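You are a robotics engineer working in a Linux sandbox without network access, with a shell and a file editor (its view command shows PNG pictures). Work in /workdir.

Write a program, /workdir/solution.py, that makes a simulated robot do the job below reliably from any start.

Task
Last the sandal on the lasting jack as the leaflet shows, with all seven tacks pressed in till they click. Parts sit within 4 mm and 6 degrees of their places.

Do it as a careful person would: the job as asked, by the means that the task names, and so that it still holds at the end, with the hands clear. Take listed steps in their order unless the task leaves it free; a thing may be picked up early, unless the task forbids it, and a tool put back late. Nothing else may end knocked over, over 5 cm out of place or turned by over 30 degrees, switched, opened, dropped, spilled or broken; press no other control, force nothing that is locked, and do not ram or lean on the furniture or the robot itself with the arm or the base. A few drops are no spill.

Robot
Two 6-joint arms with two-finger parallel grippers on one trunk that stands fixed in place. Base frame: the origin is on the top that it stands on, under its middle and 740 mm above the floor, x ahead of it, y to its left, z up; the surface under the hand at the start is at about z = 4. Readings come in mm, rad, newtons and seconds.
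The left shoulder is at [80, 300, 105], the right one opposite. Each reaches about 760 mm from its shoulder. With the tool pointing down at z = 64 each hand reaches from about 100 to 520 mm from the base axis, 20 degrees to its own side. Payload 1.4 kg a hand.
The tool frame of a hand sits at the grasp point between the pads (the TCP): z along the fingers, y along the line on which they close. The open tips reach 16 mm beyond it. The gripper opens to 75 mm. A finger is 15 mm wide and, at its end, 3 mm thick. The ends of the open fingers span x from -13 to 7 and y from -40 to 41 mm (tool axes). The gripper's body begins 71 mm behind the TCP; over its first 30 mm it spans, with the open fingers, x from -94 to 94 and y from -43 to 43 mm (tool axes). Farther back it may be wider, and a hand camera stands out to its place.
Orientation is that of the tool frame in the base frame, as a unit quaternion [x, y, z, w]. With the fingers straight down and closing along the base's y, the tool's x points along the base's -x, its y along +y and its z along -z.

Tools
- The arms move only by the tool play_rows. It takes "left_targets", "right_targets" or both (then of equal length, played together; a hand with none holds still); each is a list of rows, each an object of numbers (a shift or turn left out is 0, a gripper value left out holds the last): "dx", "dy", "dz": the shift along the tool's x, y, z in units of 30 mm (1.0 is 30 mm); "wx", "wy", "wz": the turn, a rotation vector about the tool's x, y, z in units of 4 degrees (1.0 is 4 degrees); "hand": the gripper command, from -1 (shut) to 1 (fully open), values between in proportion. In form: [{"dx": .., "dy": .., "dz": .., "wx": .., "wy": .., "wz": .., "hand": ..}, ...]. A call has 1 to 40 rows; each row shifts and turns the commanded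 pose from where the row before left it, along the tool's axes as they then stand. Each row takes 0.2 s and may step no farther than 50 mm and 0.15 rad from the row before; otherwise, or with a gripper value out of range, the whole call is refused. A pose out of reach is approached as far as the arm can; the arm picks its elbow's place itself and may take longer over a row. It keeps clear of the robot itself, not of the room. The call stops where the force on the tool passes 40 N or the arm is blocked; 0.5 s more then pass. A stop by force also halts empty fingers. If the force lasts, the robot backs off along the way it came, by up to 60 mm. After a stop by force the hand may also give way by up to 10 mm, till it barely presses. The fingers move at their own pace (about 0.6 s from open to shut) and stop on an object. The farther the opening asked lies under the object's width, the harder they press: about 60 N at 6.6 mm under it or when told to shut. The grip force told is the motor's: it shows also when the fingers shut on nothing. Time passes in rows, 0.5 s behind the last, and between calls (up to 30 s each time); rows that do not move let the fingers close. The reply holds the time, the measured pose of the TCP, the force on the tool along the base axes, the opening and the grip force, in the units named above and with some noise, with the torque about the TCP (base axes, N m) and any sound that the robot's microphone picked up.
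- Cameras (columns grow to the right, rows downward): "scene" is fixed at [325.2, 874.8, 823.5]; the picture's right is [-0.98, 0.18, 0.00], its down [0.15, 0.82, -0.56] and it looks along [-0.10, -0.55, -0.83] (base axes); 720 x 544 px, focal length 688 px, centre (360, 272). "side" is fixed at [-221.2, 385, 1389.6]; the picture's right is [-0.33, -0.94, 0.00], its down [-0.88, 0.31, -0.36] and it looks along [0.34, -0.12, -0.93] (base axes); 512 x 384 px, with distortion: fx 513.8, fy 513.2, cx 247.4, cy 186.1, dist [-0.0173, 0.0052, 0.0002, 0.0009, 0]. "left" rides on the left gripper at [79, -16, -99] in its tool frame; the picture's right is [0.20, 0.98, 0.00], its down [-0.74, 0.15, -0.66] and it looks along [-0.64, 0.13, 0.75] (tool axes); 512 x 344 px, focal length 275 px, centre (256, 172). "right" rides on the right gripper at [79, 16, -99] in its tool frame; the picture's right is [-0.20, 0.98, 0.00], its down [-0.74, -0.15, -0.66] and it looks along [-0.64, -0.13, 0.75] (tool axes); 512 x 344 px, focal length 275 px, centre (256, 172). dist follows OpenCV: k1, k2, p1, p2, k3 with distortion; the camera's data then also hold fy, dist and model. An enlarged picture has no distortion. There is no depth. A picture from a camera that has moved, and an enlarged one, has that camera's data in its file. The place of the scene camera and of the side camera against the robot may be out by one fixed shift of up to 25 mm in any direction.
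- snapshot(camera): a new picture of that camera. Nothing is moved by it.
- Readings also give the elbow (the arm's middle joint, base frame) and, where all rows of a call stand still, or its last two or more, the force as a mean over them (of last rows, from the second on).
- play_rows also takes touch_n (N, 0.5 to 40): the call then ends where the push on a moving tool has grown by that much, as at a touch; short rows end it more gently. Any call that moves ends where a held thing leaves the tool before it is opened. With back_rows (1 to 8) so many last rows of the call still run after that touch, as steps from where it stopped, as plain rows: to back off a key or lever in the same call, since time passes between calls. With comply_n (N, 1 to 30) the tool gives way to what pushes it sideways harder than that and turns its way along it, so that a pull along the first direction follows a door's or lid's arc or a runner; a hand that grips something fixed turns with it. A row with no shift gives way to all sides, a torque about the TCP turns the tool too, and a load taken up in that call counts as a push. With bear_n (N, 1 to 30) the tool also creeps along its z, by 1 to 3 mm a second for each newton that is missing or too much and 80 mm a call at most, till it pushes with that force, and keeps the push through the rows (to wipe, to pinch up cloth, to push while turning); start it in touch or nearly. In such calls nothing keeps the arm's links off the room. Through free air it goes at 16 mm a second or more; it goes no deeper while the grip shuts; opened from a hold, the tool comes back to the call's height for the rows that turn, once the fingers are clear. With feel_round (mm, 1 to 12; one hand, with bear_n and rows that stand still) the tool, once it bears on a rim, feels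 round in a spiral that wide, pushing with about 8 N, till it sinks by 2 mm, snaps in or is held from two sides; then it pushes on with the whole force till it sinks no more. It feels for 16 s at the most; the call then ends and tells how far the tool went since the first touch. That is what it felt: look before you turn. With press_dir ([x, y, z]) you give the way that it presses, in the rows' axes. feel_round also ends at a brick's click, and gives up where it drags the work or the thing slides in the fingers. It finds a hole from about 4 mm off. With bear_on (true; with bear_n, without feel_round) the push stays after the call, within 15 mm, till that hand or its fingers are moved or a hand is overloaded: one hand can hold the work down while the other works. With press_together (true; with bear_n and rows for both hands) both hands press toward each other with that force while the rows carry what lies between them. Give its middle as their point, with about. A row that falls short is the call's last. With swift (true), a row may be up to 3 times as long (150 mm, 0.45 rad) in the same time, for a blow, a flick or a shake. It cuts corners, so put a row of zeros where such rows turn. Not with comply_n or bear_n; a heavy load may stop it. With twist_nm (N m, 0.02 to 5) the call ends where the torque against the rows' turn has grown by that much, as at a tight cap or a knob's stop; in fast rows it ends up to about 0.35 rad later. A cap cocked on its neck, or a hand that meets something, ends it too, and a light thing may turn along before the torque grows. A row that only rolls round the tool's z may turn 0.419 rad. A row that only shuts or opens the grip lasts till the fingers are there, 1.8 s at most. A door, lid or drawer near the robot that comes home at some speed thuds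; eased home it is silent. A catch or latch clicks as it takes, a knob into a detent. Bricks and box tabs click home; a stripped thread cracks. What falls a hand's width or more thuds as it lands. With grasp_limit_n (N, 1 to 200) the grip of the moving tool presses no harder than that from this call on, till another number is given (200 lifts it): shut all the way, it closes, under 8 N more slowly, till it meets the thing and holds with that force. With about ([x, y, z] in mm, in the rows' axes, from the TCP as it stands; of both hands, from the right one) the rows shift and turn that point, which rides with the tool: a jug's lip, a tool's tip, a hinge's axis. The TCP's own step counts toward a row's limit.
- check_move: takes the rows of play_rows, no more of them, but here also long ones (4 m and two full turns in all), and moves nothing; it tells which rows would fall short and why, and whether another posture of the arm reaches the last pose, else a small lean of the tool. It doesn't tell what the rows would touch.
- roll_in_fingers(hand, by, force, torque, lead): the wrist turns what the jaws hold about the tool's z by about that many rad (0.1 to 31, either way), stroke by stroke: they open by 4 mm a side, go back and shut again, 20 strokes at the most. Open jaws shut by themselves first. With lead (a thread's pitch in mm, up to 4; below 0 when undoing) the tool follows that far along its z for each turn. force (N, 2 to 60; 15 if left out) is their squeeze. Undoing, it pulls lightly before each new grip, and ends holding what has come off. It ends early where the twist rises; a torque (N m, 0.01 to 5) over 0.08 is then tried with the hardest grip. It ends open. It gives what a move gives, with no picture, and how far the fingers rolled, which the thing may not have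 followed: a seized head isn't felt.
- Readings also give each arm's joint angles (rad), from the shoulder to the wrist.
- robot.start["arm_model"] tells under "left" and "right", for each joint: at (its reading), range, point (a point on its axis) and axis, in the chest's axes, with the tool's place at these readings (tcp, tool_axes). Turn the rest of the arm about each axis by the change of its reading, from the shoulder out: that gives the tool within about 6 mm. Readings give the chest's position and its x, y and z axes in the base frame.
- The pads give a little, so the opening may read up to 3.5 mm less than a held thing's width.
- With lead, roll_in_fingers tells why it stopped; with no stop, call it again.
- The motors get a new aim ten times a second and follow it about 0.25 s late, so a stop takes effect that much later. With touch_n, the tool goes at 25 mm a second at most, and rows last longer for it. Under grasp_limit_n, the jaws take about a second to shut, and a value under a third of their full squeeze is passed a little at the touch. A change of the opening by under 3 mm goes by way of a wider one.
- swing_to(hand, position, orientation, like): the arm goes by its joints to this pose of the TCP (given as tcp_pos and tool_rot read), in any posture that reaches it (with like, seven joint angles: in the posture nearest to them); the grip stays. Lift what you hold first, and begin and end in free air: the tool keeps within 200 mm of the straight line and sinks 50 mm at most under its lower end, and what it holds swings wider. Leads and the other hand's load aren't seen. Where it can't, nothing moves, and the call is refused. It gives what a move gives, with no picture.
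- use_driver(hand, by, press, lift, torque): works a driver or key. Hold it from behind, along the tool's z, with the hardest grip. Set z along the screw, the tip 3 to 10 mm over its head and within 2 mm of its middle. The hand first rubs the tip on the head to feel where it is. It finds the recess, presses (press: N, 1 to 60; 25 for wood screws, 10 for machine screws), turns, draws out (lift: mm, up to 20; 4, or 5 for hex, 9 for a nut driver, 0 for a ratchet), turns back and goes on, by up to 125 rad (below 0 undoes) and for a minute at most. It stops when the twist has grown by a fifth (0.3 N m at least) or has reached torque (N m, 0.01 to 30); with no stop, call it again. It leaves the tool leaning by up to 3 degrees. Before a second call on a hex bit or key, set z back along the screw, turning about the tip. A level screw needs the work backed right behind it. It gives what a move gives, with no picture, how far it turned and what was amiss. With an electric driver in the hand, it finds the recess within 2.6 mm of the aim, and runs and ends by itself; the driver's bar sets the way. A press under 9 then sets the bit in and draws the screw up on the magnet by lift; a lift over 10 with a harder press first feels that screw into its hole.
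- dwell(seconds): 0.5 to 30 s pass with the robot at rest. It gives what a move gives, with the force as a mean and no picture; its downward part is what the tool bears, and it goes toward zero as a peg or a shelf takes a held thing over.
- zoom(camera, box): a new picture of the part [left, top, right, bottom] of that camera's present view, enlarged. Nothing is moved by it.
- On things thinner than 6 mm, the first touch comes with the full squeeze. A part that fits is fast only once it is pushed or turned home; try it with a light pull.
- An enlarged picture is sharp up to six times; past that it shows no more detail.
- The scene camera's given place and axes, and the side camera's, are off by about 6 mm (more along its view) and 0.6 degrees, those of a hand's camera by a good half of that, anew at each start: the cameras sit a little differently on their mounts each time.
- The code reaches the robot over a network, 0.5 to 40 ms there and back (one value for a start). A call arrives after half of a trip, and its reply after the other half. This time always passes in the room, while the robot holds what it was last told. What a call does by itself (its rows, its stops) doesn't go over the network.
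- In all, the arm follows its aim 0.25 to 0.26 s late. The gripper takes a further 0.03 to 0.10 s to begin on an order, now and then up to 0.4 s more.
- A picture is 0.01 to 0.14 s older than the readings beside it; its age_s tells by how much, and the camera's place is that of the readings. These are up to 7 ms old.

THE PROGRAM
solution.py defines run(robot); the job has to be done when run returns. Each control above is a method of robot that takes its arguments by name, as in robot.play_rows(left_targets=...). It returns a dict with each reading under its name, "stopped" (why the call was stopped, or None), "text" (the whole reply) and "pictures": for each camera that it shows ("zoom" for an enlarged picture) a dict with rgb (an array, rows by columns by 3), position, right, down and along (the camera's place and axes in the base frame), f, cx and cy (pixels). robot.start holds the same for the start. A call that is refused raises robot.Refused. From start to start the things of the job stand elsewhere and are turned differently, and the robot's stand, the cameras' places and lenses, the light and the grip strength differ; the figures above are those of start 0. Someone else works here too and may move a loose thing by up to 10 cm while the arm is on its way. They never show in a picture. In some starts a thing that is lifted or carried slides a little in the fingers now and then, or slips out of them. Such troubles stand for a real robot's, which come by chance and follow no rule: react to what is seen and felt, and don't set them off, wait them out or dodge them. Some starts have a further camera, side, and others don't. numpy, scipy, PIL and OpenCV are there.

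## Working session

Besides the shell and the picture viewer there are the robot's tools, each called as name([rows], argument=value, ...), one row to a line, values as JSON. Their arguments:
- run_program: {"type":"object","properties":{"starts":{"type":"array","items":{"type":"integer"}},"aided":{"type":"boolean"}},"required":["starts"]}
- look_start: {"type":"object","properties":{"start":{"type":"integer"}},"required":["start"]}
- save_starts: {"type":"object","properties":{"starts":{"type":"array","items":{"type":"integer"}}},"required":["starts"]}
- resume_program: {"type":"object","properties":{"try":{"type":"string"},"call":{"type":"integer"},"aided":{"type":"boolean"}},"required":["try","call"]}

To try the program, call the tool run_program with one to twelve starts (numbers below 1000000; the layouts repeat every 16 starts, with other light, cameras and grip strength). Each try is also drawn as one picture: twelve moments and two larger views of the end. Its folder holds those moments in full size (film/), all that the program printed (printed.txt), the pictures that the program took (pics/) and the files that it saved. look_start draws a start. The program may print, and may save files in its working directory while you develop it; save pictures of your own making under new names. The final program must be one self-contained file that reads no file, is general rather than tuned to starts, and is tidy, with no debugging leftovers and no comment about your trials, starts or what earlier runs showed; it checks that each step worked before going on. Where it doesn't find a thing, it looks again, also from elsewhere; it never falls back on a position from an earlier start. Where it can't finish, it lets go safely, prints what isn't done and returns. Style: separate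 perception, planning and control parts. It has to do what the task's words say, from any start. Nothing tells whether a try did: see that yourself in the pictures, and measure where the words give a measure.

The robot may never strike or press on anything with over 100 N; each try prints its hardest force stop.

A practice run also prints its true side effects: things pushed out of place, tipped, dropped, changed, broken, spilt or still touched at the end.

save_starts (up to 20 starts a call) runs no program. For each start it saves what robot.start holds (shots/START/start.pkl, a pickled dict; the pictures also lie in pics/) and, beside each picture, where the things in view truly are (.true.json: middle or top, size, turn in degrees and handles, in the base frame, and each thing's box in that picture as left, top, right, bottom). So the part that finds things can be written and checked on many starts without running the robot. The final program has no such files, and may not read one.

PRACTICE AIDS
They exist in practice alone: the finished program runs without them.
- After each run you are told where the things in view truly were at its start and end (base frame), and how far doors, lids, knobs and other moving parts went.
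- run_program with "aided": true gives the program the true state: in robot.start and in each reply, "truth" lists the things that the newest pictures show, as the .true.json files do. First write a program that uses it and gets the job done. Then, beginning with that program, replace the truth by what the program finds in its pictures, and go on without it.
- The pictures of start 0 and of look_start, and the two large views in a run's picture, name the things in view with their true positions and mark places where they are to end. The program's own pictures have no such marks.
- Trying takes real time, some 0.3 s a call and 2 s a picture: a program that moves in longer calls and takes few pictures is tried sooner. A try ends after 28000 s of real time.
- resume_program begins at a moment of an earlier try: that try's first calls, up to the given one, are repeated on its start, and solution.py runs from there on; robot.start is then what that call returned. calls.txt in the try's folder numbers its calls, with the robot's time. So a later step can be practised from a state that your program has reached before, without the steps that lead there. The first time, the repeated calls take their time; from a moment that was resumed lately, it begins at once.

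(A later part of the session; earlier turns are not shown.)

run_program(starts=[53,55,64,65,67,68,76,77], aided=true)

```text
start 53: the program ran to its end; ended at 1812 s after 971 calls; force stops 0; side effects: none; picture: runs/052_start53/film.png
truly, at the start (base frame, mm): flat-soled last middle [343.0, -10.0, 27.0], turned -147.0 degrees; punched insole middle [420.0, -148.0, 15.0], turned -93.0 degrees; short shank middle [142.0, 38.0, 1.0], turned -40.0 degrees; pink vamp strap middle [90.0, -177.0, 31.0], turned -44.0 degrees; glitter toe band middle [161.0, -131.0, 16.0], turned 170.0 degrees; gold heel piece middle [65.0, 136.0, 14.0], turned 92.0 degrees; lasting tack middle [483.0, 277.0, 6.0], turned 125.0 degrees; lasting tack middle [350.0, 220.0, 6.0], turned 27.0 degrees; lasting tack middle [311.0, 299.0, 6.0], turned -120.0 degrees; lasting tack middle [385.0, 211.0, 6.0], turned -19.0 degrees; lasting tack middle [248.0, -94.0, 6.0], turned 112.0 degrees; lasting tack middle [176.0, 97.0, 6.0], turned 109.0 degrees; jewel stud middle [438.0, -394.0, 22.0], turned 0.0 degrees; bent shank middle [258.0, -372.0, 35.0], turned 0.0 degrees; tall silver strap middle [470.0, -462.0, 34.0], turned 0.0 degrees; left footbed middle [311.0, -454.0, 33.0], turned 0.0 degrees
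truly, at the end (base frame, mm): flat-soled last middle [279.0, -28.0, 103.0], turned -89.0 degrees; punched insole middle [280.0, -28.0, 137.0], turned -89.0 degrees; short shank middle [279.0, -1.0, 140.0], turned -88.0 degrees; pink vamp strap middle [279.0, -55.0, 114.0], turned -89.0 degrees; glitter toe band middle [281.0, -100.0, 122.0], turned -89.0 degrees; gold heel piece middle [278.0, 63.0, 126.0], turned -90.0 degrees; lasting tack middle [252.0, -55.0, 140.0], turned 48.0 degrees; lasting tack middle [262.0, 51.0, 140.0], turned 106.0 degrees; lasting tack middle [307.0, -55.0, 140.0], turned -18.0 degrees; lasting tack middle [294.0, 51.0, 140.0], turned 73.0 degrees; lasting tack middle [256.0, -100.0, 139.0], turned 7.0 degrees; lasting tack middle [280.0, -126.0, 137.0], turned 97.0 degrees; lasting tack middle [304.0, -100.0, 139.0], turned 58.0 degrees; tall silver strap middle [470.0, -462.0, 34.0], turned 0.0 degrees; padded heel pin middle [498.0, -546.0, 33.0], turned 0.0 degrees; low glitter strap middle [524.0, -462.0, 25.0], turned 0.0 degrees
DONE

start 55: the program crashed; ended at 262 s after 109 calls; force stops 0; side effects: jack last is still touched; picture: runs/052_start55/film.png
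truly, at the start (base frame, mm): flat-soled last middle [458.0, -125.0, 28.0], turned -108.0 degrees; punched insole middle [402.0, -144.0, 15.0], turned -89.0 degrees; short shank middle [428.0, -124.0, 16.0], turned 180.0 degrees; pink vamp strap middle [351.0, -193.0, 18.0], turned 1.0 degrees; glitter toe band middle [226.0, -153.0, 16.0], turned -159.0 degrees; gold heel piece middle [172.0, 26.0, 14.0], turned 8.0 degrees; lasting tack middle [185.0, -72.0, 6.0], turned -68.0 degrees; lasting tack middle [177.0, -148.0, 6.0], turned 22.0 degrees; lasting tack middle [78.0, 112.0, 6.0], turned 24.0 degrees; lasting tack middle [450.0, 103.0, 6.0], turned 68.0 degrees; lasting tack middle [138.0, 264.0, 6.0], turned -89.0 degrees; lasting tack middle [410.0, 246.0, 6.0], turned -102.0 degrees; lasting tack middle [379.0, 53.0, 6.0], turned 88.0 degrees; jewel stud middle [438.0, -394.0, 22.0], turned 0.0 degrees; bent shank middle [258.0, -372.0, 35.0], turned 0.0 degrees; tall silver strap middle [470.0, -462.0, 34.0], turned 0.0 degrees
truly, at the end (base frame, mm): flat-soled last middle [411.0, 461.0, 200.0], turned 23.0 degrees; punched insole middle [400.0, -144.0, 15.0], turned -88.0 degrees; short shank middle [436.0, -126.0, 13.0], turned -178.0 degrees; pink vamp strap middle [349.0, -193.0, 18.0], turned 2.0 degrees; glitter toe band middle [226.0, -153.0, 16.0], turned -159.0 degrees; gold heel piece middle [143.0, 13.0, 14.0], turned 98.0 degrees; lasting tack middle [185.0, -72.0, 6.0], turned -68.0 degrees; lasting tack middle [177.0, -148.0, 6.0], turned 22.0 degrees; lasting tack middle [78.0, 112.0, 6.0], turned 24.0 degrees; lasting tack middle [450.0, 103.0, 6.0], turned 68.0 degrees; lasting tack middle [138.0, 264.0, 6.0], turned -89.0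 degrees; lasting tack middle [410.0, 246.0, 6.0], turned -102.0 degrees; lasting tack middle [379.0, 53.0, 6.0], turned 88.0 degrees; green hose plug middle [538.0, 610.0, 8.0], turned -90.0 degrees; bent shank middle [258.0, -372.0, 35.0], turned 0.0 degrees
_mount, held=job.scene.things.index(a.held) if a.held else None,
                                                                                                                                     ~~~~~~~~~~~~~~~~~~~~~~^^^^^^^^
ValueError: <<run_path>.Thing object at 0x7f7fdb1caf90> is not in list

Traceback (most recent call last):
  File "solution.py", line 3578, in run
    checkpoint(job, 'end'); say('real', time.time() - _T0)
    ~~~~~~~~~~^^^^^^^^^^^^
  File "solution.py", line 3549, in checkpoint
    d.update(hue=a.calibration.bench_hue, klevel=a.kin.level, values=a.calibration.values, told_mount=a.calibration.told_mount, held=job.scene.things.index(a.held) if a.held else None,
                                                                                                                                     ~~~~~~~~~~~~~~~~~~~~~~^^^^^^^^
ValueError: <<run_path>.Thing object at 0x7f7fdb1caf90> is not in list

start 64: the program ran to its end; ended at 1498 s after 1010 calls; force stops 0; side effects: none; picture: runs/052_start64/film.png
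truly, at the start (base frame, mm): flat-soled last middle [423.0, 427.0, 56.0], turned -90.0 degrees; punched insole middle [409.0, 143.0, 15.0], turned -91.0 degrees; short shank middle [487.0, 153.0, 1.0], turned 178.0 degrees; pink vamp strap middle [187.0, 234.0, 16.0], turned -170.0 degrees; glitter toe band middle [216.0, 133.0, 16.0], turned 78.0 degrees; gold heel piece middle [266.0, 633.0, 14.0], turned 97.0 degrees; lasting tack middle [245.0, 572.0, 6.0], turned 172.0 degrees; lasting tack middle [361.0, 388.0, 6.0], turned -168.0 degrees; lasting tack middle [136.0, 432.0, 6.0], turned 115.0 degrees; lasting tack middle [161.0, 206.0, 6.0], turned -71.0 degrees; lasting tack middle [59.0, 505.0, 6.0], turned -9.0 degrees; lasting tack middle [508.0, 376.0, 6.0], turned 19.0 degrees; lasting tack middle [198.0, 614.0, 6.0], turned 56.0 degrees; left slotted sole middle [311.0, -265.0, 33.0], turned 0.0 degrees; padded heel pin middle [498.0, -246.0, 33.0], turned 0.0 degrees; pegged heel middle [495.0, -318.0, 26.0], turned 0.0 degrees
truly, at the end (base frame, mm): flat-soled last middle [278.0, 272.0, 103.0], turned -90.0 degrees; punched insole middle [277.0, 272.0, 137.0], turned -90.0 degrees; short shank middle [278.0, 299.0, 140.0], turned -90.0 degrees; pink vamp strap middle [278.0, 243.0, 114.0], turned -90.0 degrees; glitter toe band middle [277.0, 199.0, 122.0], turned -90.0 degrees; gold heel piece middle [277.0, 362.0, 126.0], turned -90.0 degrees; lasting tack middle [301.0, 200.0, 140.0], turned 27.0 degrees; lasting tack middle [250.0, 245.0, 139.0], turned 107.0 degrees; lasting tack middle [304.0, 245.0, 139.0], turned 33.0 degrees; lasting tack middle [277.0, 174.0, 137.0], turned -76.0 degrees; lasting tack middle [262.0, 351.0, 140.0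], turned 51.0 degrees; lasting tack middle [294.0, 351.0, 140.0], turned 98.0 degrees; lasting tack middle [253.0, 200.0, 139.0], turned 95.0 degrees; pegged heel middle [495.0, -542.0, 26.0], turned 0.0 degrees; right slotted sole middle [311.0, -595.0, 33.0], turned 0.0 degrees; sandal leaflet middle [642.0, -430.0, 133.0], turned -90.0 degrees
DONE

start 65: the program ran to its end; ended at 1161 s after 733 calls; force stops 0; side effects: none; picture: runs/052_start65/film.png
truly, at the start (base frame, mm): flat-soled last middle [373.0, 177.0, 56.0], turned -90.0 degrees; punched insole middle [367.0, -91.0, 15.0], turned -92.0 degrees; short shank middle [256.0, -132.0, 1.0], turned -35.0 degrees; pink vamp strap middle [276.0, -283.0, 20.0], turned -86.0 degrees; glitter toe band middle [283.0, 25.0, 21.0], turned -164.0 degrees; gold heel piece middle [149.0, 357.0, 14.0], turned -177.0 degrees; lasting tack middle [454.0, 202.0, 6.0], turned 164.0 degrees; lasting tack middle [129.0, 75.0, 6.0], turned 5.0 degrees; lasting tack middle [289.0, 177.0, 6.0], turned 165.0 degrees; lasting tack middle [220.0, 314.0, 6.0], turned 106.0 degrees; lasting tack middle [449.0, 153.0, 6.0], turned 43.0 degrees; lasting tack middle [91.0, 81.0, 6.0], turned -156.0 degrees; lasting tack middle [174.0, -73.0, 6.0], turned -165.0 degrees; jewel stud middle [388.0, -344.0, 22.0], turned 0.0 degrees; tall silver strap middle [420.0, -412.0, 34.0], turned 0.0 degrees; low glitter strap middle [474.0, -412.0, 25.0], turned 0.0 degrees
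truly, at the end (base frame, mm): flat-soled last middle [228.0, 22.0, 103.0], turned -90.0 degrees; punched insole middle [227.0, 22.0, 137.0], turned -90.0 degrees; short shank middle [228.0, 49.0, 140.0], turned -90.0 degrees; pink vamp strap middle [227.0, -6.0, 114.0], turned -89.0 degrees; glitter toe band middle [227.0, -50.0, 122.0], turned -90.0 degrees; gold heel piece middle [229.0, 112.0, 126.0], turned -91.0 degrees; lasting tack middle [200.0, -5.0, 139.0], turned -14.0 degrees; lasting tack middle [251.0, -50.0, 139.0], turned -166.0 degrees; lasting tack middle [212.0, 101.0, 140.0], turned -9.0 degrees; lasting tack middle [203.0, -50.0, 139.0], turned 46.0 degrees; lasting tack middle [227.0, -76.0, 137.0], turned -167.0 degrees; lasting tack middle [244.0, 101.0, 140.0], turned 40.0 degrees; lasting tack middle [254.0, -5.0, 139.0], turned -12.0 degrees; padded heel pin middle [448.0, -496.0, 33.0], turned 0.0 degrees; tall silver strap middle [420.0, -412.0, 34.0], turned 0.0 degrees; low glitter strap middle [474.0, -412.0, 25.0], turned 0.0 degrees
DONE

start 67: the program ran to its end; ended at 1343 s after 930 calls; force stops 0; side effects: none; picture: runs/052_start67/film.png
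truly, at the start (base frame, mm): flat-soled last middle [511.0, 134.0, 29.0], turned -100.0 degrees; punched insole middle [413.0, -143.0, 15.0], turned -90.0 degrees; short shank middle [439.0, -190.0, 18.0], turned -177.0 degrees; pink vamp strap middle [169.0, -192.0, 12.0], turned 23.0 degrees; glitter toe band middle [341.0, -93.0, 16.0], turned -10.0 degrees; gold heel piece middle [356.0, 270.0, 14.0], turned -70.0 degrees; lasting tack middle [364.0, 32.0, 6.0], turned -87.0 degrees; lasting tack middle [102.0, 148.0, 6.0], turned -72.0 degrees; lasting tack middle [94.0, -86.0, 6.0], turned 79.0 degrees; lasting tack middle [164.0, 216.0, 6.0], turned -109.0 degrees; lasting tack middle [147.0, 112.0, 6.0], turned -97.0 degrees; lasting tack middle [284.0, -82.0, 6.0], turned 96.0 degrees; lasting tack middle [136.0, 15.0, 6.0], turned -73.0 degrees; jewel stud middle [438.0, -394.0, 22.0], turned 0.0 degrees; bent shank middle [258.0, -372.0, 35.0], turned 0.0 degrees; tall silver strap middle [470.0, -462.0, 34.0], turned 0.0 degrees
truly, at the end (base frame, mm): flat-soled last middle [278.0, -28.0, 103.0], turned -90.0 degrees; punched insole middle [279.0, -28.0, 137.0], turned -90.0 degrees; short shank middle [278.0, -1.0, 140.0], turned -89.0 degrees; pink vamp strap middle [279.0, -56.0, 114.0], turned -91.0 degrees; glitter toe band middle [279.0, -99.0, 122.0], turned -89.0 degrees; gold heel piece middle [278.0, 62.0, 126.0], turned -90.0 degrees; lasting tack middle [262.0, 51.0, 140.0], turned 101.0 degrees; lasting tack middle [255.0, -100.0, 139.0], turned 48.0 degrees; lasting tack middle [306.0, -55.0, 139.0], turned 42.0 degrees; lasting tack middle [294.0, 51.0, 140.0], turned 35.0 degrees; lasting tack middle [252.0, -55.0, 140.0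], turned 9.0 degrees; lasting tack middle [303.0, -100.0, 139.0], turned 167.0 degrees; tall silver strap middle [470.0, -462.0, 34.0], turned 0.0 degrees; padded heel pin middle [498.0, -546.0, 33.0], turned 0.0 degrees; left footbed middle [311.0, -454.0, 33.0], turned 0.0 degrees; left slotted sole middle [311.0, -565.0, 33.0], turned 0.0 degrees
DONE

start 68: the program ran to its end; ended at 1286 s after 816 calls; force stops 0; side effects: none; picture: runs/052_start68/film.png
truly, at the start (base frame, mm): flat-soled last middle [423.0, 227.0, 56.0], turned -90.0 degrees; punched insole middle [413.0, -43.0, 15.0], turned -90.0 degrees; short shank middle [477.0, -169.0, 1.0], turned 68.0 degrees; pink vamp strap middle [376.0, 207.0, 12.0], turned 168.0 degrees; glitter toe band middle [171.0, -52.0, 16.0], turned 126.0 degrees; gold heel piece middle [146.0, 153.0, 14.0], turned -95.0 degrees; lasting tack middle [247.0, 16.0, 6.0], turned 0.0 degrees; lasting tack middle [236.0, 89.0, 16.0], turned 97.0 degrees; lasting tack middle [330.0, 82.0, 6.0], turned 168.0 degrees; lasting tack middle [213.0, 412.0, 6.0], turned -24.0 degrees; lasting tack middle [344.0, 11.0, 6.0], turned -160.0 degrees; lasting tack middle [282.0, -8.0, 6.0], turned -23.0 degrees; lasting tack middle [180.0, 54.0, 6.0], turned 60.0 degrees; jewel stud middle [438.0, -294.0, 22.0], turned 0.0 degrees; tall silver strap middle [470.0, -362.0, 34.0], turned 0.0 degrees; left footbed middle [311.0, -354.0, 33.0], turned 0.0 degrees
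truly, at the end (base frame, mm): flat-soled last middle [278.0, 72.0, 103.0], turned -90.0 degrees; punched insole middle [278.0, 72.0, 137.0], turned -90.0 degrees; short shank middle [278.0, 99.0, 140.0], turned 90.0 degrees; pink vamp strap middle [279.0, 44.0, 114.0], turned -90.0 degrees; glitter toe band middle [279.0, -1.0, 122.0], turned -90.0 degrees; gold heel piece middle [279.0, 162.0, 126.0], turned -89.0 degrees; lasting tack middle [302.0, 0.0, 140.0], turned -148.0 degrees; lasting tack middle [278.0, -26.0, 138.0], turned 88.0 degrees; lasting tack middle [251.0, 45.0, 139.0], turned 11.0 degrees; lasting tack middle [262.0, 151.0, 140.0], turned 88.0 degrees; lasting tack middle [305.0, 45.0, 141.0], turned 16.0 degrees; lasting tack middle [294.0, 151.0, 140.0], turned 12.0 degrees; lasting tack middle [254.0, 0.0, 139.0], turned -158.0 degrees; padded heel pin middle [498.0, -446.0, 33.0], turned 0.0 degrees; pegged heel middle [495.0, -518.0, 26.0], turned 0.0 degrees; left slotted sole middle [311.0, -465.0, 33.0], turned 0.0 degrees
DONE

start 76: the program crashed; ended at 303 s after 135 calls; force stops 0; side effects: jack last is still touched; picture: runs/052_start76/film.png
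truly, at the start (base frame, mm): flat-soled last middle [534.0, 186.0, 29.0], turned -105.0 degrees; punched insole middle [413.0, -143.0, 15.0], turned -90.0 degrees; short shank middle [420.0, 43.0, 1.0], turned -17.0 degrees; pink vamp strap middle [167.0, -79.0, 12.0], turned -87.0 degrees; glitter toe band middle [193.0, 70.0, 16.0], turned 94.0 degrees; gold heel piece middle [314.0, 294.0, 14.0], turned -119.0 degrees; lasting tack middle [254.0, -107.0, 6.0], turned -147.0 degrees; lasting tack middle [315.0, 130.0, 6.0], turned -148.0 degrees; lasting tack middle [385.0, 184.0, 13.0], turned -143.0 degrees; lasting tack middle [500.0, 0.0, 6.0], turned 102.0 degrees; lasting tack middle [224.0, 266.0, 13.0], turned 53.0 degrees; lasting tack middle [206.0, 310.0, 6.0], turned 97.0 degrees; lasting tack middle [168.0, 211.0, 6.0], turned -11.0 degrees; jewel stud middle [438.0, -394.0, 22.0], turned 0.0 degrees; bent shank middle [258.0, -372.0, 35.0], turned 0.0 degrees; tall silver strap middle [470.0, -462.0, 34.0], turned 0.0 degrees
truly, at the end (base frame, mm): flat-soled last middle [406.0, 484.0, 187.0], turned -16.0 degrees; punched insole middle [413.0, -143.0, 15.0], turned -90.0 degrees; short shank middle [420.0, 43.0, 1.0], turned -17.0 degrees; pink vamp strap middle [167.0, -79.0, 12.0], turned -87.0 degrees; glitter toe band middle [193.0, 70.0, 16.0], turned 94.0 degrees; gold heel piece middle [314.0, 294.0, 14.0], turned -119.0 degrees; lasting tack middle [167.0, -2.0, 6.0], turned 170.0 degrees; lasting tack middle [505.0, -238.0, 6.0], turned 110.0 degrees; lasting tack middle [385.0, 184.0, 13.0], turned -143.0 degrees; lasting tack middle [500.0, 0.0, 6.0], turned 102.0 degrees; lasting tack middle [224.0, 266.0, 13.0], turned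 53.0 degrees; lasting tack middle [206.0, 310.0, 6.0], turned 97.0 degrees; lasting tack middle [168.0, 211.0, 6.0], turned -11.0 degrees; green hose plug middle [538.0, 610.0, 8.0], turned -90.0 degrees
_mount, held=job.scene.things.index(a.held) if a.held else None,
                                                                                                                                     ~~~~~~~~~~~~~~~~~~~~~~^^^^^^^^
ValueError: <<run_path>.Thing object at 0x7fe14e802f90> is not in list

Traceback (most recent call last):
  File "solution.py", line 3578, in run
    checkpoint(job, 'end'); say('real', time.time() - _T0)
    ~~~~~~~~~~^^^^^^^^^^^^
  File "solution.py", line 3549, in checkpoint
    d.update(hue=a.calibration.bench_hue, klevel=a.kin.level, values=a.calibration.values, told_mount=a.calibration.told_mount, held=job.scene.things.index(a.held) if a.held else None,
                                                                                                                                     ~~~~~~~~~~~~~~~~~~~~~~^^^^^^^^
ValueError: <<run_path>.Thing object at 0x7fe14e802f90> is not in list

start 77: the program ran to its end; ended at 1372 s after 813 calls; force stops 0; side effects: none; picture: runs/052_start77/film.png
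truly, at the start (base frame, mm): flat-soled last middle [423.0, 227.0, 56.0], turned -90.0 degrees; punched insole middle [413.0, -43.0, 15.0], turned -90.0 degrees; short shank middle [394.0, -112.0, 18.0], turned -121.0 degrees; pink vamp strap middle [181.0, 173.0, 15.0], turned 13.0 degrees; glitter toe band middle [335.0, -28.0, 16.0], turned 9.0 degrees; gold heel piece middle [433.0, 443.0, 14.0], turned -43.0 degrees; lasting tack middle [113.0, 29.0, 6.0], turned -13.0 degrees; lasting tack middle [305.0, 397.0, 6.0], turned -24.0 degrees; lasting tack middle [112.0, 231.0, 6.0], turned 132.0 degrees; lasting tack middle [244.0, 406.0, 6.0], turned 156.0 degrees; lasting tack middle [357.0, 138.0, 6.0], turned -14.0 degrees; lasting tack middle [197.0, 407.0, 6.0], turned -54.0 degrees; jewel stud middle [438.0, -294.0, 22.0], turned 0.0 degrees; tall silver strap middle [470.0, -362.0, 34.0], turned 0.0 degrees; left footbed middle [311.0, -354.0, 33.0], turned 0.0 degrees; bent shank middle [258.0, -272.0, 35.0], turned 0.0 degrees
truly, at the end (base frame, mm): flat-soled last middle [278.0, 72.0, 103.0], turned -90.0 degrees; punched insole middle [278.0, 72.0, 137.0], turned -91.0 degrees; short shank middle [277.0, 99.0, 140.0], turned 90.0 degrees; pink vamp strap middle [277.0, 45.0, 114.0], turned -91.0 degrees; glitter toe band middle [277.0, 0.0, 122.0], turned -91.0 degrees; gold heel piece middle [279.0, 163.0, 126.0], turned -91.0 degrees; lasting tack middle [302.0, 0.0, 139.0], turned -154.0 degrees; lasting tack middle [305.0, 45.0, 139.0], turned 39.0 degrees; lasting tack middle [294.0, 151.0, 140.0], turned -102.0 degrees; lasting tack middle [251.0, 45.0, 139.0], turned 84.0 degrees; lasting tack middle [254.0, 0.0, 139.0], turned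 109.0 degrees; lasting tack middle [278.0, -26.0, 137.0], turned -169.0 degrees; lasting tack middle [262.0, 151.0, 140.0], turned 5.0 degrees; padded heel pin middle [498.0, -446.0, 33.0], turned 0.0 degrees; left slotted sole middle [311.0, -465.0, 33.0], turned 0.0 degrees; pegged heel middle [495.0, -518.0, 26.0], turned 0.0 degrees
DONE
```

```bash
cd /workdir; for r in 55 76; do echo == $r; grep -h "STEP\|TROUBLE\|TEXT\|LAY\|ASIDE\|HAND\|PICK\|RAKE\|LOST\|examined\|in hand\|shut\|refit" runs/052_start$r/log.txt | cut -c1-190 | tail -22; done; grep TRUE runs/052_start67/log.txt | tail -2 | cut -c1-420
```

```text
== 55
  67  177s cpu 54| PICK heel piece left width 57.9 open 75.0 cost 0.00+0.01 [-0.04  0.03 -1.  ]
  69  190s cpu 54|   refit heel piece 0.85 1.0 [-0.7 -0.4 -1.8] [-1.   0.1 -1.6] [-2.3 -1.2 -0.5]
  71  192s cpu 54|   refit heel piece 0.86 2.0 [-0.9 -0.1 -0. ] [-1. -0.  0.] [ 0.  -0.4 -0.1]
  74  196s cpu 54|   shut heel piece 57.4 20.8 for 57.9 [-0.4  1.3  1.7] [-0.   0.   0.4]
  76  198s cpu 54|   in hand heel piece 0.78 1.0 [-1.   0.1  0.1] [-0.5 -0.3  0.5]
  76  198s cpu 54| LAY heel piece [138.93  25.67  28.7 ]
  83  208s cpu 55|   refit heel piece 0.85 1.0 [-1.7  1.5  1.8] [1.9 1.2 1.8] [ 0.4  0.2 -0.4]
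  83  208s cpu 55| STEP last None 0
  83  208s cpu 62| PICK last left width 34.7 open 41.7 cost 8.84+3.84 [ 0.35 -0.48 -0.81]
  85  220s cpu 62|   refit last 0.97 0.12 [ 1.3 -2.5  0.3] [ 1.8 -2.5  1.5] [ 3.9 -0.2  0.4]
  87  222s cpu 62|   refit last 0.91 0.54 [-0.1  0.5 -0.1] [-0.4  1.4 -0.2] [-1.   0.  -0.4]
  90  226s cpu 62| TROUBLE the left hand is held up
  91  228s cpu 62| STEP last None 1
  91  228s cpu 67| PICK last left width 40.2 open 47.2 cost 9.21+2.77 [ 0.51 -0.27 -0.82]
  93  234s cpu 67|   refit last 0.99 0.17 [-1.9  1.1  2.1] [-1.3 -6.  -2.2] [ 0.7 -0.8  1.4]
  95  236s cpu 67|   refit last 0.99 0.29 [0.4 0.4 0.1] [-0.4  0.8  0.4] [-0.3  0.1 -0.2]
 101  242s cpu 67|   shut last 40.4 53.8 for 40.2 [-0.3 -0.   0.6] [-0.3  0.  -0.3]
 103  244s cpu 67|   in hand last 0.42 0.11 [3.  0.7 0.2] [-1.  -1.   0.1]
 103  244s cpu 67| HAND OVER last [410.    28.24 283.59]
 106  252s cpu 67|   refit last 0.24 0.11 [ 3.2  2.8 -4. ] [-3.   1.1 -1.1] [-3.9  1.6  1.2]
 109  262s cpu 69|   examined last [303.   0. 249.] [481. -69. 266.] 0.54 0.01
 109  262s cpu 69| TROUBLE the last is not where it was
== 76
  95  226s cpu 68| PICK last left width 39.2 open 46.2 cost 1.62+2.62 [ 0.21 -0.15 -0.97]
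  97  231s cpu 68|   refit last 0.16 0.3 [-0.8  2.9  0.5] [-2.4 -1.  -0.9] [-0.1  0.2 -0. ]
 101  239s cpu 69|   examined last [533. 181.  27.] [481. 234.  29.] 0.96 0.95
 101  239s cpu 69| TROUBLE the last is not where it was
 101  239s cpu 69| STEP last None 1
 101  239s cpu 71| PICK last left width 45.9 open 69.9 cost 0.00+2.56 [ 0.37  0.31 -0.88]
 103  244s cpu 71|   refit last 0.9 0.48 [ 0.  -1.6 -0.5] [1.3 0.6 0.1] [ 0.7 -0.2 -0.1]
 105  245s cpu 71|   refit last 0.9 1.02 [-0.4 -0.4  0.4] [ 0.6  0.3 -0. ] [ 0.   0.  -0.3]
 111  251s cpu 71|   shut last 42.1 60.0 for 45.9 [-0.3 -2.6 -1.8] [ 1.  -0.7 -0.4]
 113  253s cpu 71|   in hand last 0.3 0.52 [-4.6  2.5 -1. ] [ 6.2 -1.7 -0.6]
 121  266s cpu 72|   examined last [482. 231.  31.] [484. 233.  29.] 0.98 0.91
 121  266s cpu 72| TROUBLE the last is not held as it should be
 121  266s cpu 72| STEP last None 2
 121  266s cpu 74| PICK last left width 44.0 open 68.0 cost 0.72+2.20 [ 0.16 -0.19 -0.97]
 123  276s cpu 74|   refit last 1.0 0.34 [ 1.   1.7 -0.1] [-2. -0. -0.] [ 0.1 -0.  -0.1]
 125  278s cpu 74|   refit last 0.99 0.67 [ 0.  -0.6 -0.8] [0.4 1.2 0.2] [-0.   0.  -0.2]
 127  281s cpu 74|   shut last 43.2 59.2 for 44.0 [-0.   0.   1.2] [-0.2  0.1 -0.4]
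 129  283s cpu 74|   in hand last 1.0 0.27 [-1.3  0.8 -1. ] [-1.6  3.  -0.2]
 129  283s cpu 74| HAND OVER last [424.02   3.78 393.27]
 132  291s cpu 74|   refit last 0.1 0.13 [-1.3 -0.6 -0.1] [-0.9 -0.8 -8.4] [-1.7 -4.3  0.4]
 135  303s cpu 76|   examined last [339.  -7. 311.] [286. 173. 340.] 0.57 0.18
 135  303s cpu 76| TROUBLE the last is not where it was
 911 1302s cpu184| TRUE last(278 -28 103 -90/0) inso(279 -28 137 -90/0) shan(278 -1 140 -89/0) stra(279 -56 114 -91/1) band(280 -99 122 -89/1) piec(278 62 126 -90/0) tack(262 51 140 101/0) tack(255 -100 139 49/0) tack(306 -55 139 42/0) tack(294 51 140 35/0) tack(252 -55 140 9/0) tack(303 -100 139 167/0) tack(279 -126 139 169/1)
 929 1338s cpu187| TRUE last(278 -28 103 -90/0) inso(279 -28 137 -90/0) shan(278 -1 140 -89/0) stra(279 -56 114 -91/1) band(279 -99 122 -89/1) piec(278 62 126 -90/0) tack(262 51 140 101/0) tack(255 -100 139 48/0) tack(306 -55 139 42/0) tack(294 51 140 35/0) tack(252 -55 140 9/0) tack(303 -100 139 167/0) tack(279 -126 137 170/0)
```

```bash
cd /workdir && ls runs/052_start55/o | tail -8 | tr '\n' ' '; ls runs/052_start76/o | tail -12 | tr '\n' ' '; cat ov; ./ov 052_start55 0103 0106; cp /tmp/a.png /tmp/b.png; ./ov 052_start76 0113 0129 0132; python - <<'E'
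import cv2,numpy as np
a=cv2.imread('/tmp/a.png');b=cv2.imread('/tmp/b.png')
w=max(a.shape[1],b.shape[1])
pad=lambda x:np.pad(x,((0,0),(0,w-x.shape[1]),(0,0)))
cv2.imwrite('/tmp/c.png',np.r_[pad(b),pad(a)])
E
```

```text
0076_inhand.jpg 0083_refit.jpg 0085_refit.jpg 0087_refit.jpg 0093_refit.jpg 0095_refit.jpg 0103_inhand.jpg 0106_refit.jpg 0078_refit.jpg 0080_refit.jpg 0086_inhand.jpg 0094_refit.jpg 0097_refit.jpg 0103_refit.jpg 0105_refit.jpg 0113_inhand.jpg 0123_refit.jpg 0125_refit.jpg 0129_inhand.jpg 0132_refit.jpg #!/usr/bin/env python
import sys,glob,cv2,numpy as np
d=sorted(glob.glob('/workdir/runs/%s*'%(sys.argv[1] if sys.argv[1]!='-' else '[0-9]')))[-1]
if '_start' not in sys.argv[1] or True:
    ex=[x for x in glob.glob('/workdir/runs/'+sys.argv[1])]; d=ex[0] if ex else d
fs=[f for p in sys.argv[2:] for f in sorted(glob.glob(d+'/o/'+(p.zfill(4) if p.isdigit() else p)+'*'))][-9:]
print([f.split('/')[-1][:-4] for f in fs])
ims=[cv2.putText(cv2.imread(f),f.split('/')[-1][:-4],(3,14),0,0.5,(0,255,255),1) for f in fs]
cols=min(len(ims),3 if len(ims)!=4 else 2); h,w=ims[0].shape[:2]; o=np.zeros((-(-len(ims)//cols)*h,cols*w,3),np.uint8)
for k,i in enumerate(ims): o[k//cols*h:k//cols*h+h,k%cols*w:k%cols*w+w]=i
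if cols==3 and len(ims)>3: o=cv2.resize(o,None,fx=.85,fy=.85,interpolation=cv2.INTER_AREA)
cv2.imwrite('/tmp/a.png',o)
['0103_inhand', '0106_refit']
['0113_inhand', '0129_inhand', '0132_refit']
```

View /tmp/c.png

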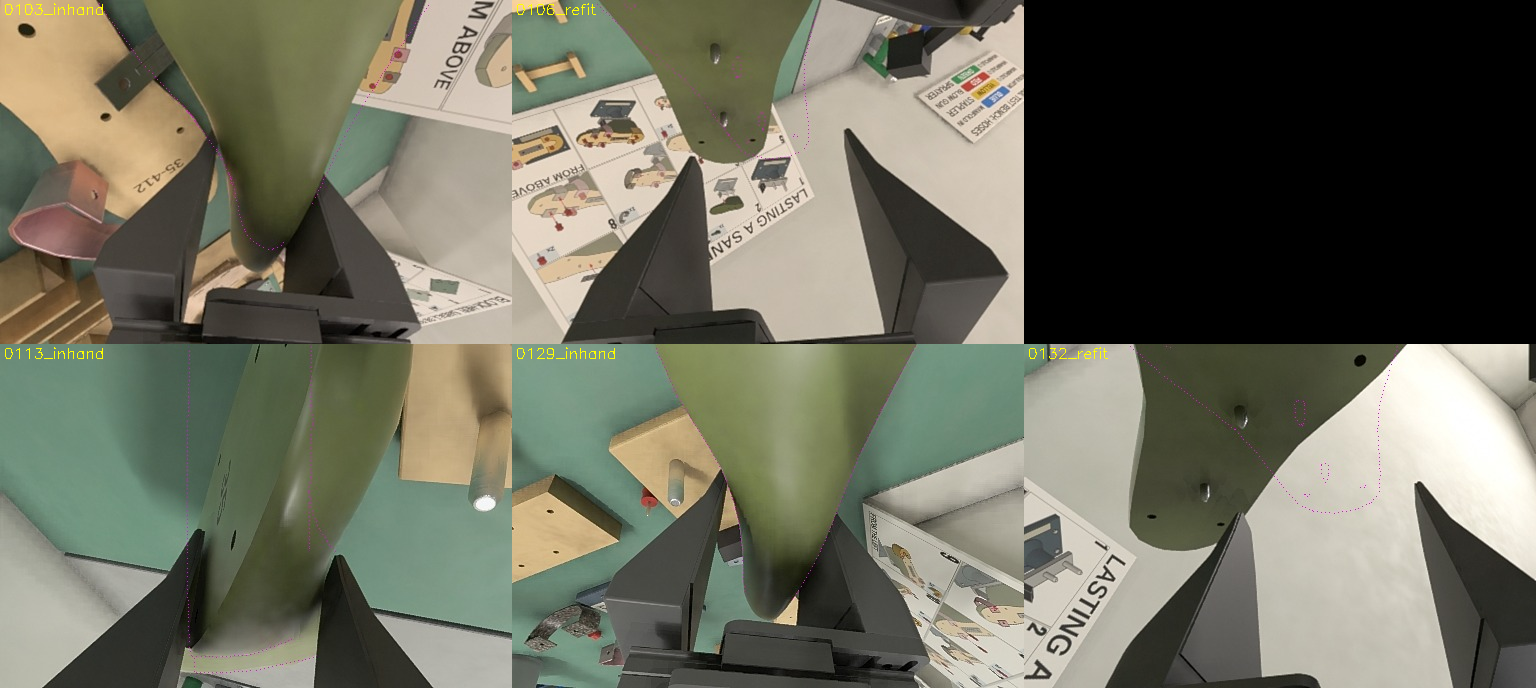

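```bash
cd /workdir && for f in runs/04[3-9]_*/log.txt runs/05*/log.txt; do grep -h -A12 "HAND OVER" $f | grep "HAND OVER\|refit\|shut\|TROUBLE" | cut -d'|' -f2 | cut -c1-100 | awk -v f=${f:5:11} '/HAND/ {printf "\n%s %s ::", f, $0; next} {printf " |%s", substr($0,1,60)}'; done | cut -c1-260 | sed 's/  */ /g'; grep -n "def handover_site" -A75 src/d2*.py | cut -d- -f2- | cut -c1-170
```

```text
043_start14 HAND OVER vamp strap [320.59 40.41 301.66] :: | refit vamp strap 0.94 0.9 [-0.2 -0.1 -0.6] [ 0.4 -1. -0. | refit vamp strap 0.94 1.86 [0.5 0.4 0.7] [-0.4 0.8 -0.3] | shut vamp strap 23.2 23.0 for 24.0 [ 0.2 0.2 -0.6] [ 0.7
043_start4/ HAND OVER vamp strap [344.8 -17.6 241.88] :: | refit vamp strap 0.87 0.5 [0.2 1.6 2.1] [-0.4 -1.7 1.9] | refit vamp strap 0.85 1.26 [-0.5 -0.8 -0.1] [-0.1 -0.1 -0 | shut vamp strap 22.9 26.1 for 24.0 [2. 1.2 0. ] [ 0.3 -0
044_start20 HAND OVER vamp strap [276.27 -39.98 268.4 ] :: | refit vamp strap 0.94 0.93 [-4.4 -0. 2.3] [-0.1 2.1 4 | refit vamp strap 0.94 1.81 [ 1.4 -0.7 0.2] [ 0.3 0.5 -1 | shut vamp strap 2.1 52.9 for 2.3 [ 0.3 -1. -0.6] [ 0.4 
044_start27 HAND OVER vamp strap [298.01 -67.04 242.09] :: | refit vamp strap 0.88 0.91 [-0.5 1.5 -0.3] [-1.8 0.5 -0 | refit vamp strap 0.89 1.83 [ 1.4 -0.6 -0.5] [ 1.3 0.7 -0 | shut vamp strap 23.0 24.3 for 24.0 [ 0.7 0.9 -0.1] [-0.9
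047_start32 HAND OVER last [355.19 43.69 207.58] :: | refit last 0.97 0.63 [ 1.3 -0.4 0.2] [-0.1 0.6 -0. ] [ | refit last 0.98 1.18 [-0.5 0.1 0.5] [ 0.6 -1.2 0.4] [0 | shut last 38.8 58.2 for 39.2 [ 0.9 -1.8 1.4] [ 0.3 -0.4 | TROUBLE the right 
049_start32 HAND OVER last [299.37 90.63 153.3 ] :: | refit last 0.98 0.62 [ 1.2 0.4 -0.1] [-0.5 0.7 0.2] [ | refit last 0.98 1.18 [ 0.3 -0.5 -0. ] [ 0.3 -0.4 -0.4] [ | shut last 39.7 60.0 for 39.2 [ 0.8 -0.5 0.4] [ 0.7 0.2 | TROUBLE there is n
049_start35 HAND OVER last [402.13 -36.07 241.82] :: | refit last 0.96 0.14 [-1. -0.4 -1.8] [ 1.1 0.5 -0.9] [0 | refit last 0.97 0.41 [-0.1 -0.1 0.2] [ 0.1 -0.1 0.1] [- | shut last 51.5 51.9 for 52.0 [ 0.7 -0.5 0.9] [-0.1 -0.5 
049_start44 HAND OVER last [373.07 49.94 395.48] :: | refit last 0.97 0.14 [-0.7 -2.3 -0.8] [2.5 2.5 2. ] [-0.6 | refit last 0.98 0.33 [ 0.1 -0.5 0. ] [0.2 0.5 0.2] [ 0.1 | shut last 51.6 59.8 for 52.0 [-0.3 -0.2 0.8] [ 0.4 0.3 
049_start44 HAND OVER vamp strap [272.03 -63.6 242.91] :: | refit vamp strap 0.88 0.96 [ 2.5 -0.5 2.1] [-0.8 2.9 0 | refit vamp strap 0.84 1.92 [-0.5 -0.2 -0.1] [ 0.2 -0.2 0 | shut vamp strap 23.1 20.3 for 24.0 [ 0.3 -0.2 0.6] [ 0. 
049_start45 HAND OVER vamp strap [272.93 -32.64 282.57] :: | refit vamp strap 0.95 0.41 [-1.1 1.4 0.4] [-1.1 -0.7 -1 | refit vamp strap 0.89 1.18 [ 0.8 -0.6 -1. ] [1.1 0.8 0.4] | shut vamp strap 23.3 21.9 for 24.0 [ 0.7 -0.8 0. ] [ 0. 
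050_start53 HAND OVER last [471.6 77.11 323.51] :: | refit last 0.96 0.11 [ 4.6 3.5 -1.7] [-4.1 2.1 -0.4] [ | refit last 0.94 0.39 [-0.1 -0.6 0.3] [ 0.3 -0.2 0.5] [ | shut last 51.9 56.8 for 52.0 [-0.3 -0.6 -0.2] [ 0.3 -0.4 
050_start55 HAND OVER last [381.7 100.57 297.16] :: | refit last 0.97 0.14 [-1.1 0.2 -2.3] [ 1.2 -0.8 -1.6] [0 | refit last 0.98 0.31 [ 0.3 0. -0.1] [-0.1 0.1 -0.1] [ | shut last 51.8 54.5 for 52.0 [ 0. -0.9 0.1] [ 0.1 -0.1 
050_start57 HAND OVER vamp strap [250.8 -39.48 261.66] :: | refit vamp strap 0.89 0.96 [ 1.3 -0.2 -1.2] [ 0.4 0.6 -1 | refit vamp strap 0.91 1.92 [ 0.3 0.5 -0.2] [ 0.6 0.1 -0 | shut vamp strap 23.4 23.0 for 24.0 [-0.5 -0. -0.3] [0.6 
050_start58 HAND OVER vamp strap [300.85 -35. 245.84] :: | refit vamp strap 0.94 0.38 [-2.9 -0.7 0.3] [-0.8 -2.4 -1 | refit vamp strap 0.92 1.0 [-0.2 1.5 -1.6] [ 0.8 0.7 -1. | shut vamp strap 22.9 23.1 for 24.0 [ 0.8 -0.8 -0.2] [ 0.1
050_start62 HAND OVER vamp strap [327.38 -52.46 331.59] :: | refit vamp strap 0.93 0.91 [1.9 0.3 1.6] [0.2 2.4 0.4] [- | refit vamp strap 0.93 1.87 [ 0.6 -0.1 0.4] [0.4 0.5 0.1] | shut vamp strap 23.1 23.0 for 24.0 [-0. 0. 0.1] [ 0.3
050_start63 HAND OVER last [407.66 7.61 337.55] :: | refit last 0.96 0.1 [-1.2 1.7 -2.5] [ 1.1 -0.6 -2.7] [ 1 | refit last 0.95 0.33 [-0.6 -2.2 -0.6] [2. 0.4 0.9] [ 0.2 | shut last 51.8 53.1 for 52.0 [0.3 0.4 0.7] [0.1 0.2 0.6]
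050_start63 HAND OVER vamp strap [324.6 1.1 283.08] :: | refit vamp strap 0.89 0.36 [ 0.9 -0.9 -0.3] [ 1. 0.7 -0 | refit vamp strap 0.84 0.85 [ 0. -0.2 0. ] [0.2 0.1 0. ] | shut vamp strap 23.3 25.8 for 24.0 [-0.7 0.1 0. ] [-0.5
051_start59 HAND OVER heel piece [309.85 -20.25 279.94] :: | refit heel piece 0.93 1.0 [-0.5 0.7 -0.6] [ 0.8 0.2 -0. | refit heel piece 0.93 1.98 [ 0.6 -0.3 0. ] [-0.6 0.3 0 | shut heel piece 57.6 24.7 for 58.3 [ 0.2 -0.4 0.8] [-0.5
052_start53 HAND OVER last [308.75 78.57 242.39] :: | refit last 0.9 0.47 [ 1.9 4.1 -3.1] [-4. -1.5 -2.4] [1. | refit last 0.78 1.18 [-0.9 -0.5 0.5] [ 0.4 -0.9 0.5] [ | shut last 52.2 56.8 for 52.1 [-0.2 0.2 -0.9] [-0.7 -0.2 
052_start53 HAND OVER vamp strap [256.99 -26.11 224.18] :: | refit vamp strap 0.86 0.96 [1.7 0.8 0.8] [-0.3 1.9 -1.2] | refit vamp strap 0.86 1.91 [ 0.2 -0.1 -0. ] [ 0.3 0. -0 | shut vamp strap 23.0 21.9 for 24.0 [-1.3 0.6 -0.9] [-0.3
052_start55 HAND OVER last [410. 28.24 283.59] :: | refit last 0.24 0.11 [ 3.2 2.8 -4. ] [-3. 1.1 -1.1] [- | TROUBLE the last is not where it was
052_start64 HAND OVER vamp strap [303.82 -26.52 301.91] :: | refit vamp strap 0.82 0.82 [-0.6 1.8 0.4] [-1.8 0.8 0 | refit vamp strap 0.8 1.77 [-0.6 -0.3 0. ] [-0.1 -0.3 0. | shut vamp strap 1.2 20.6 for 1.6 [ 0.6 -0.4 0.7] [ 0. -
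052_start67 HAND OVER last [469.55 101.17 296.36] :: | refit last 0.98 0.12 [ 0.1 1.5 -0.5] [-0.6 0. -0.7] [0 | refit last 0.98 0.37 [-0.2 -0.8 -0.1] [0.6 0.1 0.3] [-0. | shut last 51.6 52.4 for 52.0 [ 0.4 -0.1 -0.3] [-0.2 -0.2 | TROUBLE the left a
052_start68 HAND OVER vamp strap [370.86 35.55 318.95] :: | refit vamp strap 0.89 0.92 [-1.4 0.8 -0.2] [-1. 0.1 1 | refit vamp strap 0.87 1.78 [ 0.9 -0.1 -0.9] [ 0.2 -0.8 -0 | shut vamp strap 2.0 52.6 for 2.3 [-1.3 -0.2 -0.5] [-1.1 
052_start76 HAND OVER last [424.02 3.78 393.27] :: | refit last 0.1 0.13 [-1.3 -0.6 -0.1] [-0.9 -0.8 -8.4] [-1 | TROUBLE the last is not where it was
052_start77 HAND OVER vamp strap [333.18 -4.4 231.11] :: | refit vamp strap 0.94 0.94 [-0.6 1. -1.1] [ 0.2 -0.3 -1 | refit vamp strap 0.93 1.9 [ 0.6 -0.6 0.1] [0.5 0.2 0.6] | shut vamp strap 22.8 21.7 for 24.0 [ 1. -1.1 1.9] [-0.1
590:def handover_site(scene, part, T, giver, q, grasp, fixed):
    clouds = arm_clouds(giver, q, grasp.width + 12)
    return Site(part, [T[None]], Obstacles(fixed + clouds), spares=(22, 12))


def plan_handover(scene, thing, holds, finals):
    """Where to hold the thing up for the other hand: (cost, the first hold, the thing's pose), or None."""
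    part = thing.part
    turns = Rotation.random(1500, random_state=CHANCE).as_matrix()
    middles = CHANCE.uniform([250, -70, 210], [400, 70, 330], (len(turns), 3))
    poses = np.array([pose(middle - R @ part.centre, R) for middle, R in zip(middles, turns)])
    first, second = costs_of(holds, poses), costs_of(finals, poses)
    pairs = []
    for a, b in itertools.product(range(len(holds)), range(len(finals))):
        costs = first[:, a] + second[:, b]
        if holds[a].arm is not finals[b].arm and np.isfinite(costs.min()):
            pairs.append((costs.min(), a, b, costs))

    @functools.lru_cache(None)
    def giving(a):
        return Obstacles(hand_clouds(holds[a].arm, holds[a].grasp.pose, holds[a].grasp.width + 12), -1e4)

    fixed = scene.hard_clouds([thing])
    around = Obstacles(fixed + scene.soft_clouds([thing]))
    for _, a, b, costs in sorted(pairs, key=lambda pair: pair[0])[:600]:
        hold, final = holds[a], finals[b]
        if giving(a).hand_room(final.grasp.pose[None], final.grasp.width + 12, final.arm.balls)[0] < 2:
            continue
        for n in np.argsort(costs)[:3]:
            tool = poses[n] @ hold.grasp.pose
            q = hold.arm.kin.inverse(np.array([tool, shifted(tool, -40 * tool[:3, 2])]))
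            if not np.isfinite(costs[n]) or hold.arm.margin(q).min() < LEAST_MARGIN:
                continue
            if posture_room(hold.arm, q, hold.grasp.width, around, apply(inv(hold.grasp.pose), part.sketch)).min() < 15:
                continue
            if handover_site(scene, part, poses[n], hold.arm, q[0], hold.grasp, fixed).work(final.arm, final.grasp):
                return costs[n], hold, poses[n]
    return None


def thinned(works, count=36):
    """The cheapest works, and an even choice of the others."""
    return works if len(works) <= count else works[:8] + works[8::math.ceil((len(works) - 8) / (count - 8))]


def plan_change_of_hold(scene, thing, holds, goal):
    """How to get from one of the holds to one that works at the goal: (cost, hold, work of laying down or pose to hold up)."""
    holds, finals = thinned(holds), thinned(goal.all(scene.arms))
    if not holds or not finals:
        return None
    drop = 3.0 * (thing not in scene.lying())
    relay = plan_relay(scene, thing, holds, finals, drop) or thing.part is TACK and plan_relay(scene, thing, holds, finals, drop + 6)
    if relay and relay[0] < 7 or thing.part in (TACK, SHANK_PART):
        return relay or None
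    handover = plan_handover(scene, thing, holds, finals)
    return handover if handover and (not relay or handover[0] + 3 < relay[0]) else relay


def plan_pick(scene, thing, goal):
    """How best to take up a thing that is to go to the goal, be it with a change of hold on the way, or only aside."""
    source = pick_site(scene, thing)
    if goal is None:
        holds = thinned(source.all(scene.arms))
        relay = holds and plan_relay(scene, thing, holds, None)
        return relay[1] if relay else None
    direct = plan_direct(scene.arms, source, goal)
    if direct and direct[0] < 5:
        return direct[1]
    holds = source.all(scene.arms)
    change = plan_change_of_hold(scene, thing, holds, goal)
    if direct and (not change or direct[0] < change[0] + 3):
        return direct[1]
    return change[1] if change else next(iter(holds), None)


def sightlines(arm, middle, outward, distance):
```

```bash
cd /workdir && grep -n "LAST_WEIGHT\|LAST_BALANCE" src/*.py | cut -c1-220; grep -n "^def costs_of" -A22 src/d2*.py | cut -d- -f2- | cut -c1-170;  grep -n "^class Site" -A95 src/d2*.py | cut -d- -f2- | cut -c1-170
```

```text
src/b1_parts.py:31:LAST_WEIGHT, LAST_BALANCE = 4.0, (97, 0, -25)       # N, and where it acts
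src/d2_transfer.py:281:            cost += 25 * max(np.abs(arm.give(q[0], LAST_WEIGHT * Z, apply(inv(grasp.pose), LAST_BALANCE))).max() - 0.07, 0)
src/e_arm.py:102:        return self.give(q, LAST_WEIGHT * Z, apply(self.in_hand, LAST_BALANCE))
0.01):
    """For each pose of the part and each work's arm and grasp: a rough cost, with what the work itself costs."""
    costs = np.zeros((len(poses), len(works)))
    for arm in {work.arm for work in works}:
        own = [k for k, work in enumerate(works) if work.arm is arm]
        costs[:, own] = rough_costs(arm, poses, [works[k].grasp for k in own], floor)
    return costs + [work.cost + work.grasp.cost for work in works]


def plan_relay(scene, thing, holds, finals, drop=0.0):
    """Where to lay the thing down for a new hold: (cost, the first hold, the work of laying it down), or None.

    With no final holds given, any free place will do. The fingertips may meet the bench so much earlier than the thing.
    """
    part, spots = thing.part, free_spots(scene, thing)
    rests = [(rest, 0) for rest in (part.rests[:1] if part in (LAST, TACK) else part.rests[:3])]
    if not finals and part.radius < 60:
        rests.append((shifted(thing.pose, -np.r_[thing.middle[:2], thing.lowest]), 4))
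    choices = [(pose(spot, rot(Z * yaw * DEG)) @ rest, cost + unsteady)
               for spot, cost in spots for rest, unsteady in rests for yaw in range(0, 360, 20)]
    later = scene if part is LAST or scene.thing(LAST).placed else scene.with_only(scene.things + finished_sandal(scene))
    hard, soft = Obstacles(later.hard_clouds([thing]), -0.01), Obstacles(scene.soft_clouds([thing]), -1e4)
    if part.radius > 60:
218:class Site:
    """Where a part lies or is to go: the ways there, each with its toll, of which the least number of poses must be passed.

    A hand that only leaves the site empty need not be able to back off all the way.
    """

    def __init__(self, part, ways, hard, soft=None, least=None, spares=(24, 12), grasps=None, by_sight=False, tolls=0, only_left=False):
        self.part, self.ways, self.hard, self.soft, self.spares, self.by_sight = part, ways, hard, soft, spares, by_sight
        self.tolls, self.only_left = np.reshape(tolls, (-1, 1)), only_left
        self.least = least or len(ways[0])
        self.grasps = usable_grasps(part) if grasps is None else grasps
        self.known, self.rough = {}, {}

    def eased(self, by):
        site = copy.copy(self)
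        site.hard, site.by_sight, site.known, site.rough = self.hard.eased(by), False, {}, {}
        return site

    def rough_costs(self, arm, grasps):
        ends = np.array([[way[0], way[self.least - 1]] for way in self.ways])
        return rough_costs(arm, ends, grasps, self.hard.floor).max(1) + self.tolls

    def bounds(self, arm):
        """For each of the grasps, the least that it can cost."""
        if arm not in self.rough:
            self.rough[arm] = self.rough_costs(arm, self.grasps)
        return self.rough[arm].min(0)

    def best(self, arm, k):
        if (arm, k) not in self.known:
            self.bounds(arm)
            self.known[arm, k] = self.work(arm, self.grasps[k], self.rough[arm][:, k])
        return self.known[arm, k]

    def all(self, arms):
        works = [self.best(arm, k) for arm in arms for k in np.flatnonzero(np.isfinite(self.bounds(arm)))]
        return sorted(filter(None, works), key=lambda work: work.cost + work.grasp.cost)

    def least_cost(self, arms):
        least = np.inf
        for bound, a, k in sorted((bound + self.grasps[k].cost, a, k) for a, arm in enumerate(arms) for k, bound in enumerate(self.bounds(arm))):
            work = bound < least and self.best(arms[a], k)
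            least = min(least, work.cost + work.grasp.cost) if work else least
        return least

    def work(self, arm, grasp, rough=None):
        """The cheapest way to work here with one grasp, or None."""
        rough = self.rough_costs(arm, [grasp])[:, 0] if rough is None else rough
        best = None
        for k in np.argsort(rough, kind="stable"):
            if rough[k] >= (best.cost - 0.3 if best else np.inf):
                break
            found = self.along(arm, grasp, self.ways[k], rough[k])
            best = found if found and (not best or found.cost < best.cost) else best
        return best

    def along(self, arm, grasp, way, cost):
        tools = shifted(way @ grasp.pose, -2.5 * grasp.touching * way[:, :3, :3] @ grasp.approach)
        q = arm.kin.inverse(tools)
        count = np.cumprod(arm.margin(q) > LEAST_MARGIN).sum()
        if count < self.least:
            return None
        if self.part is LAST:
            cost += 25 * max(np.abs(arm.give(q[0], LAST_WEIGHT * Z, apply(inv(grasp.pose), LAST_BALANCE))).max() - 0.07, 0)
        count = np.cumprod(posture_room(arm, q[:count], grasp.width, self.hard) > 0).sum()
        for n in range(count, self.least - 1, -1):
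            found = self.way_in(arm, grasp, way[n - 1], tools[n - 1])
            if found:
                short = 0.02 * np.linalg.norm(way[n - 1, :3, 3] - way[-1, :3, 3])
                return Work(arm, grasp, way[:n], found[1], found[2], cost + short + found[0])
        return None

    def way_in(self, arm, grasp, T, tool):
        """The cost, direction and opening with which the empty hand best gets to the tool pose."""
        directions, best = [T[:3, :3] @ grasp.approach], None
        directions += [d for d in (tool[:3, 2], -Z) if np.dot(d, directions[0]) < 0.99 and np.dot(d, tool[:3, 2]) > 0.3]
        for (k, direction), spare in itertools.product(enumerate(directions), self.spares):
            opening = min(OPEN, grasp.width + spare)
            cost = 0.1 * k + 0.5 * self.spares.index(spare)
            if best and best[0] <= cost:
                continue
            tools = shifted(tool, -BACKINGS[:, None] * direction)
            q = arm.kin.inverse(tools)
            if (arm.margin(q) < LEAST_MARGIN - self.only_left * BACKINGS / 300).any():
                continue
            own = part_obstacles(self.part).hand_room(inv(T) @ tools, opening, arm.balls).min()
            room = posture_room(arm, q, opening, self.hard) if own > 0.8 else [-1]
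            if min(room) < 0 or room[-1] < 5:
                continue
            guard = guarded_room(arm.kin, q[0], opening)
            if guard < -25:
                continue
            cost += 0.3 * max(3.5 - own, 0) + 0.15 * max(3 - min(room), 0) + 0.1 * max(12 - guard, 0)
            if self.soft:
                brush = min(self.soft.hand_room(tools, opening, arm.balls).min(), self.soft.finger_room(tool, grasp.width))
                cost += 0.3 * max(2.5 - brush, 0) + 4 * (brush < -0.5) + max(-brush, 0) * 0.5
```

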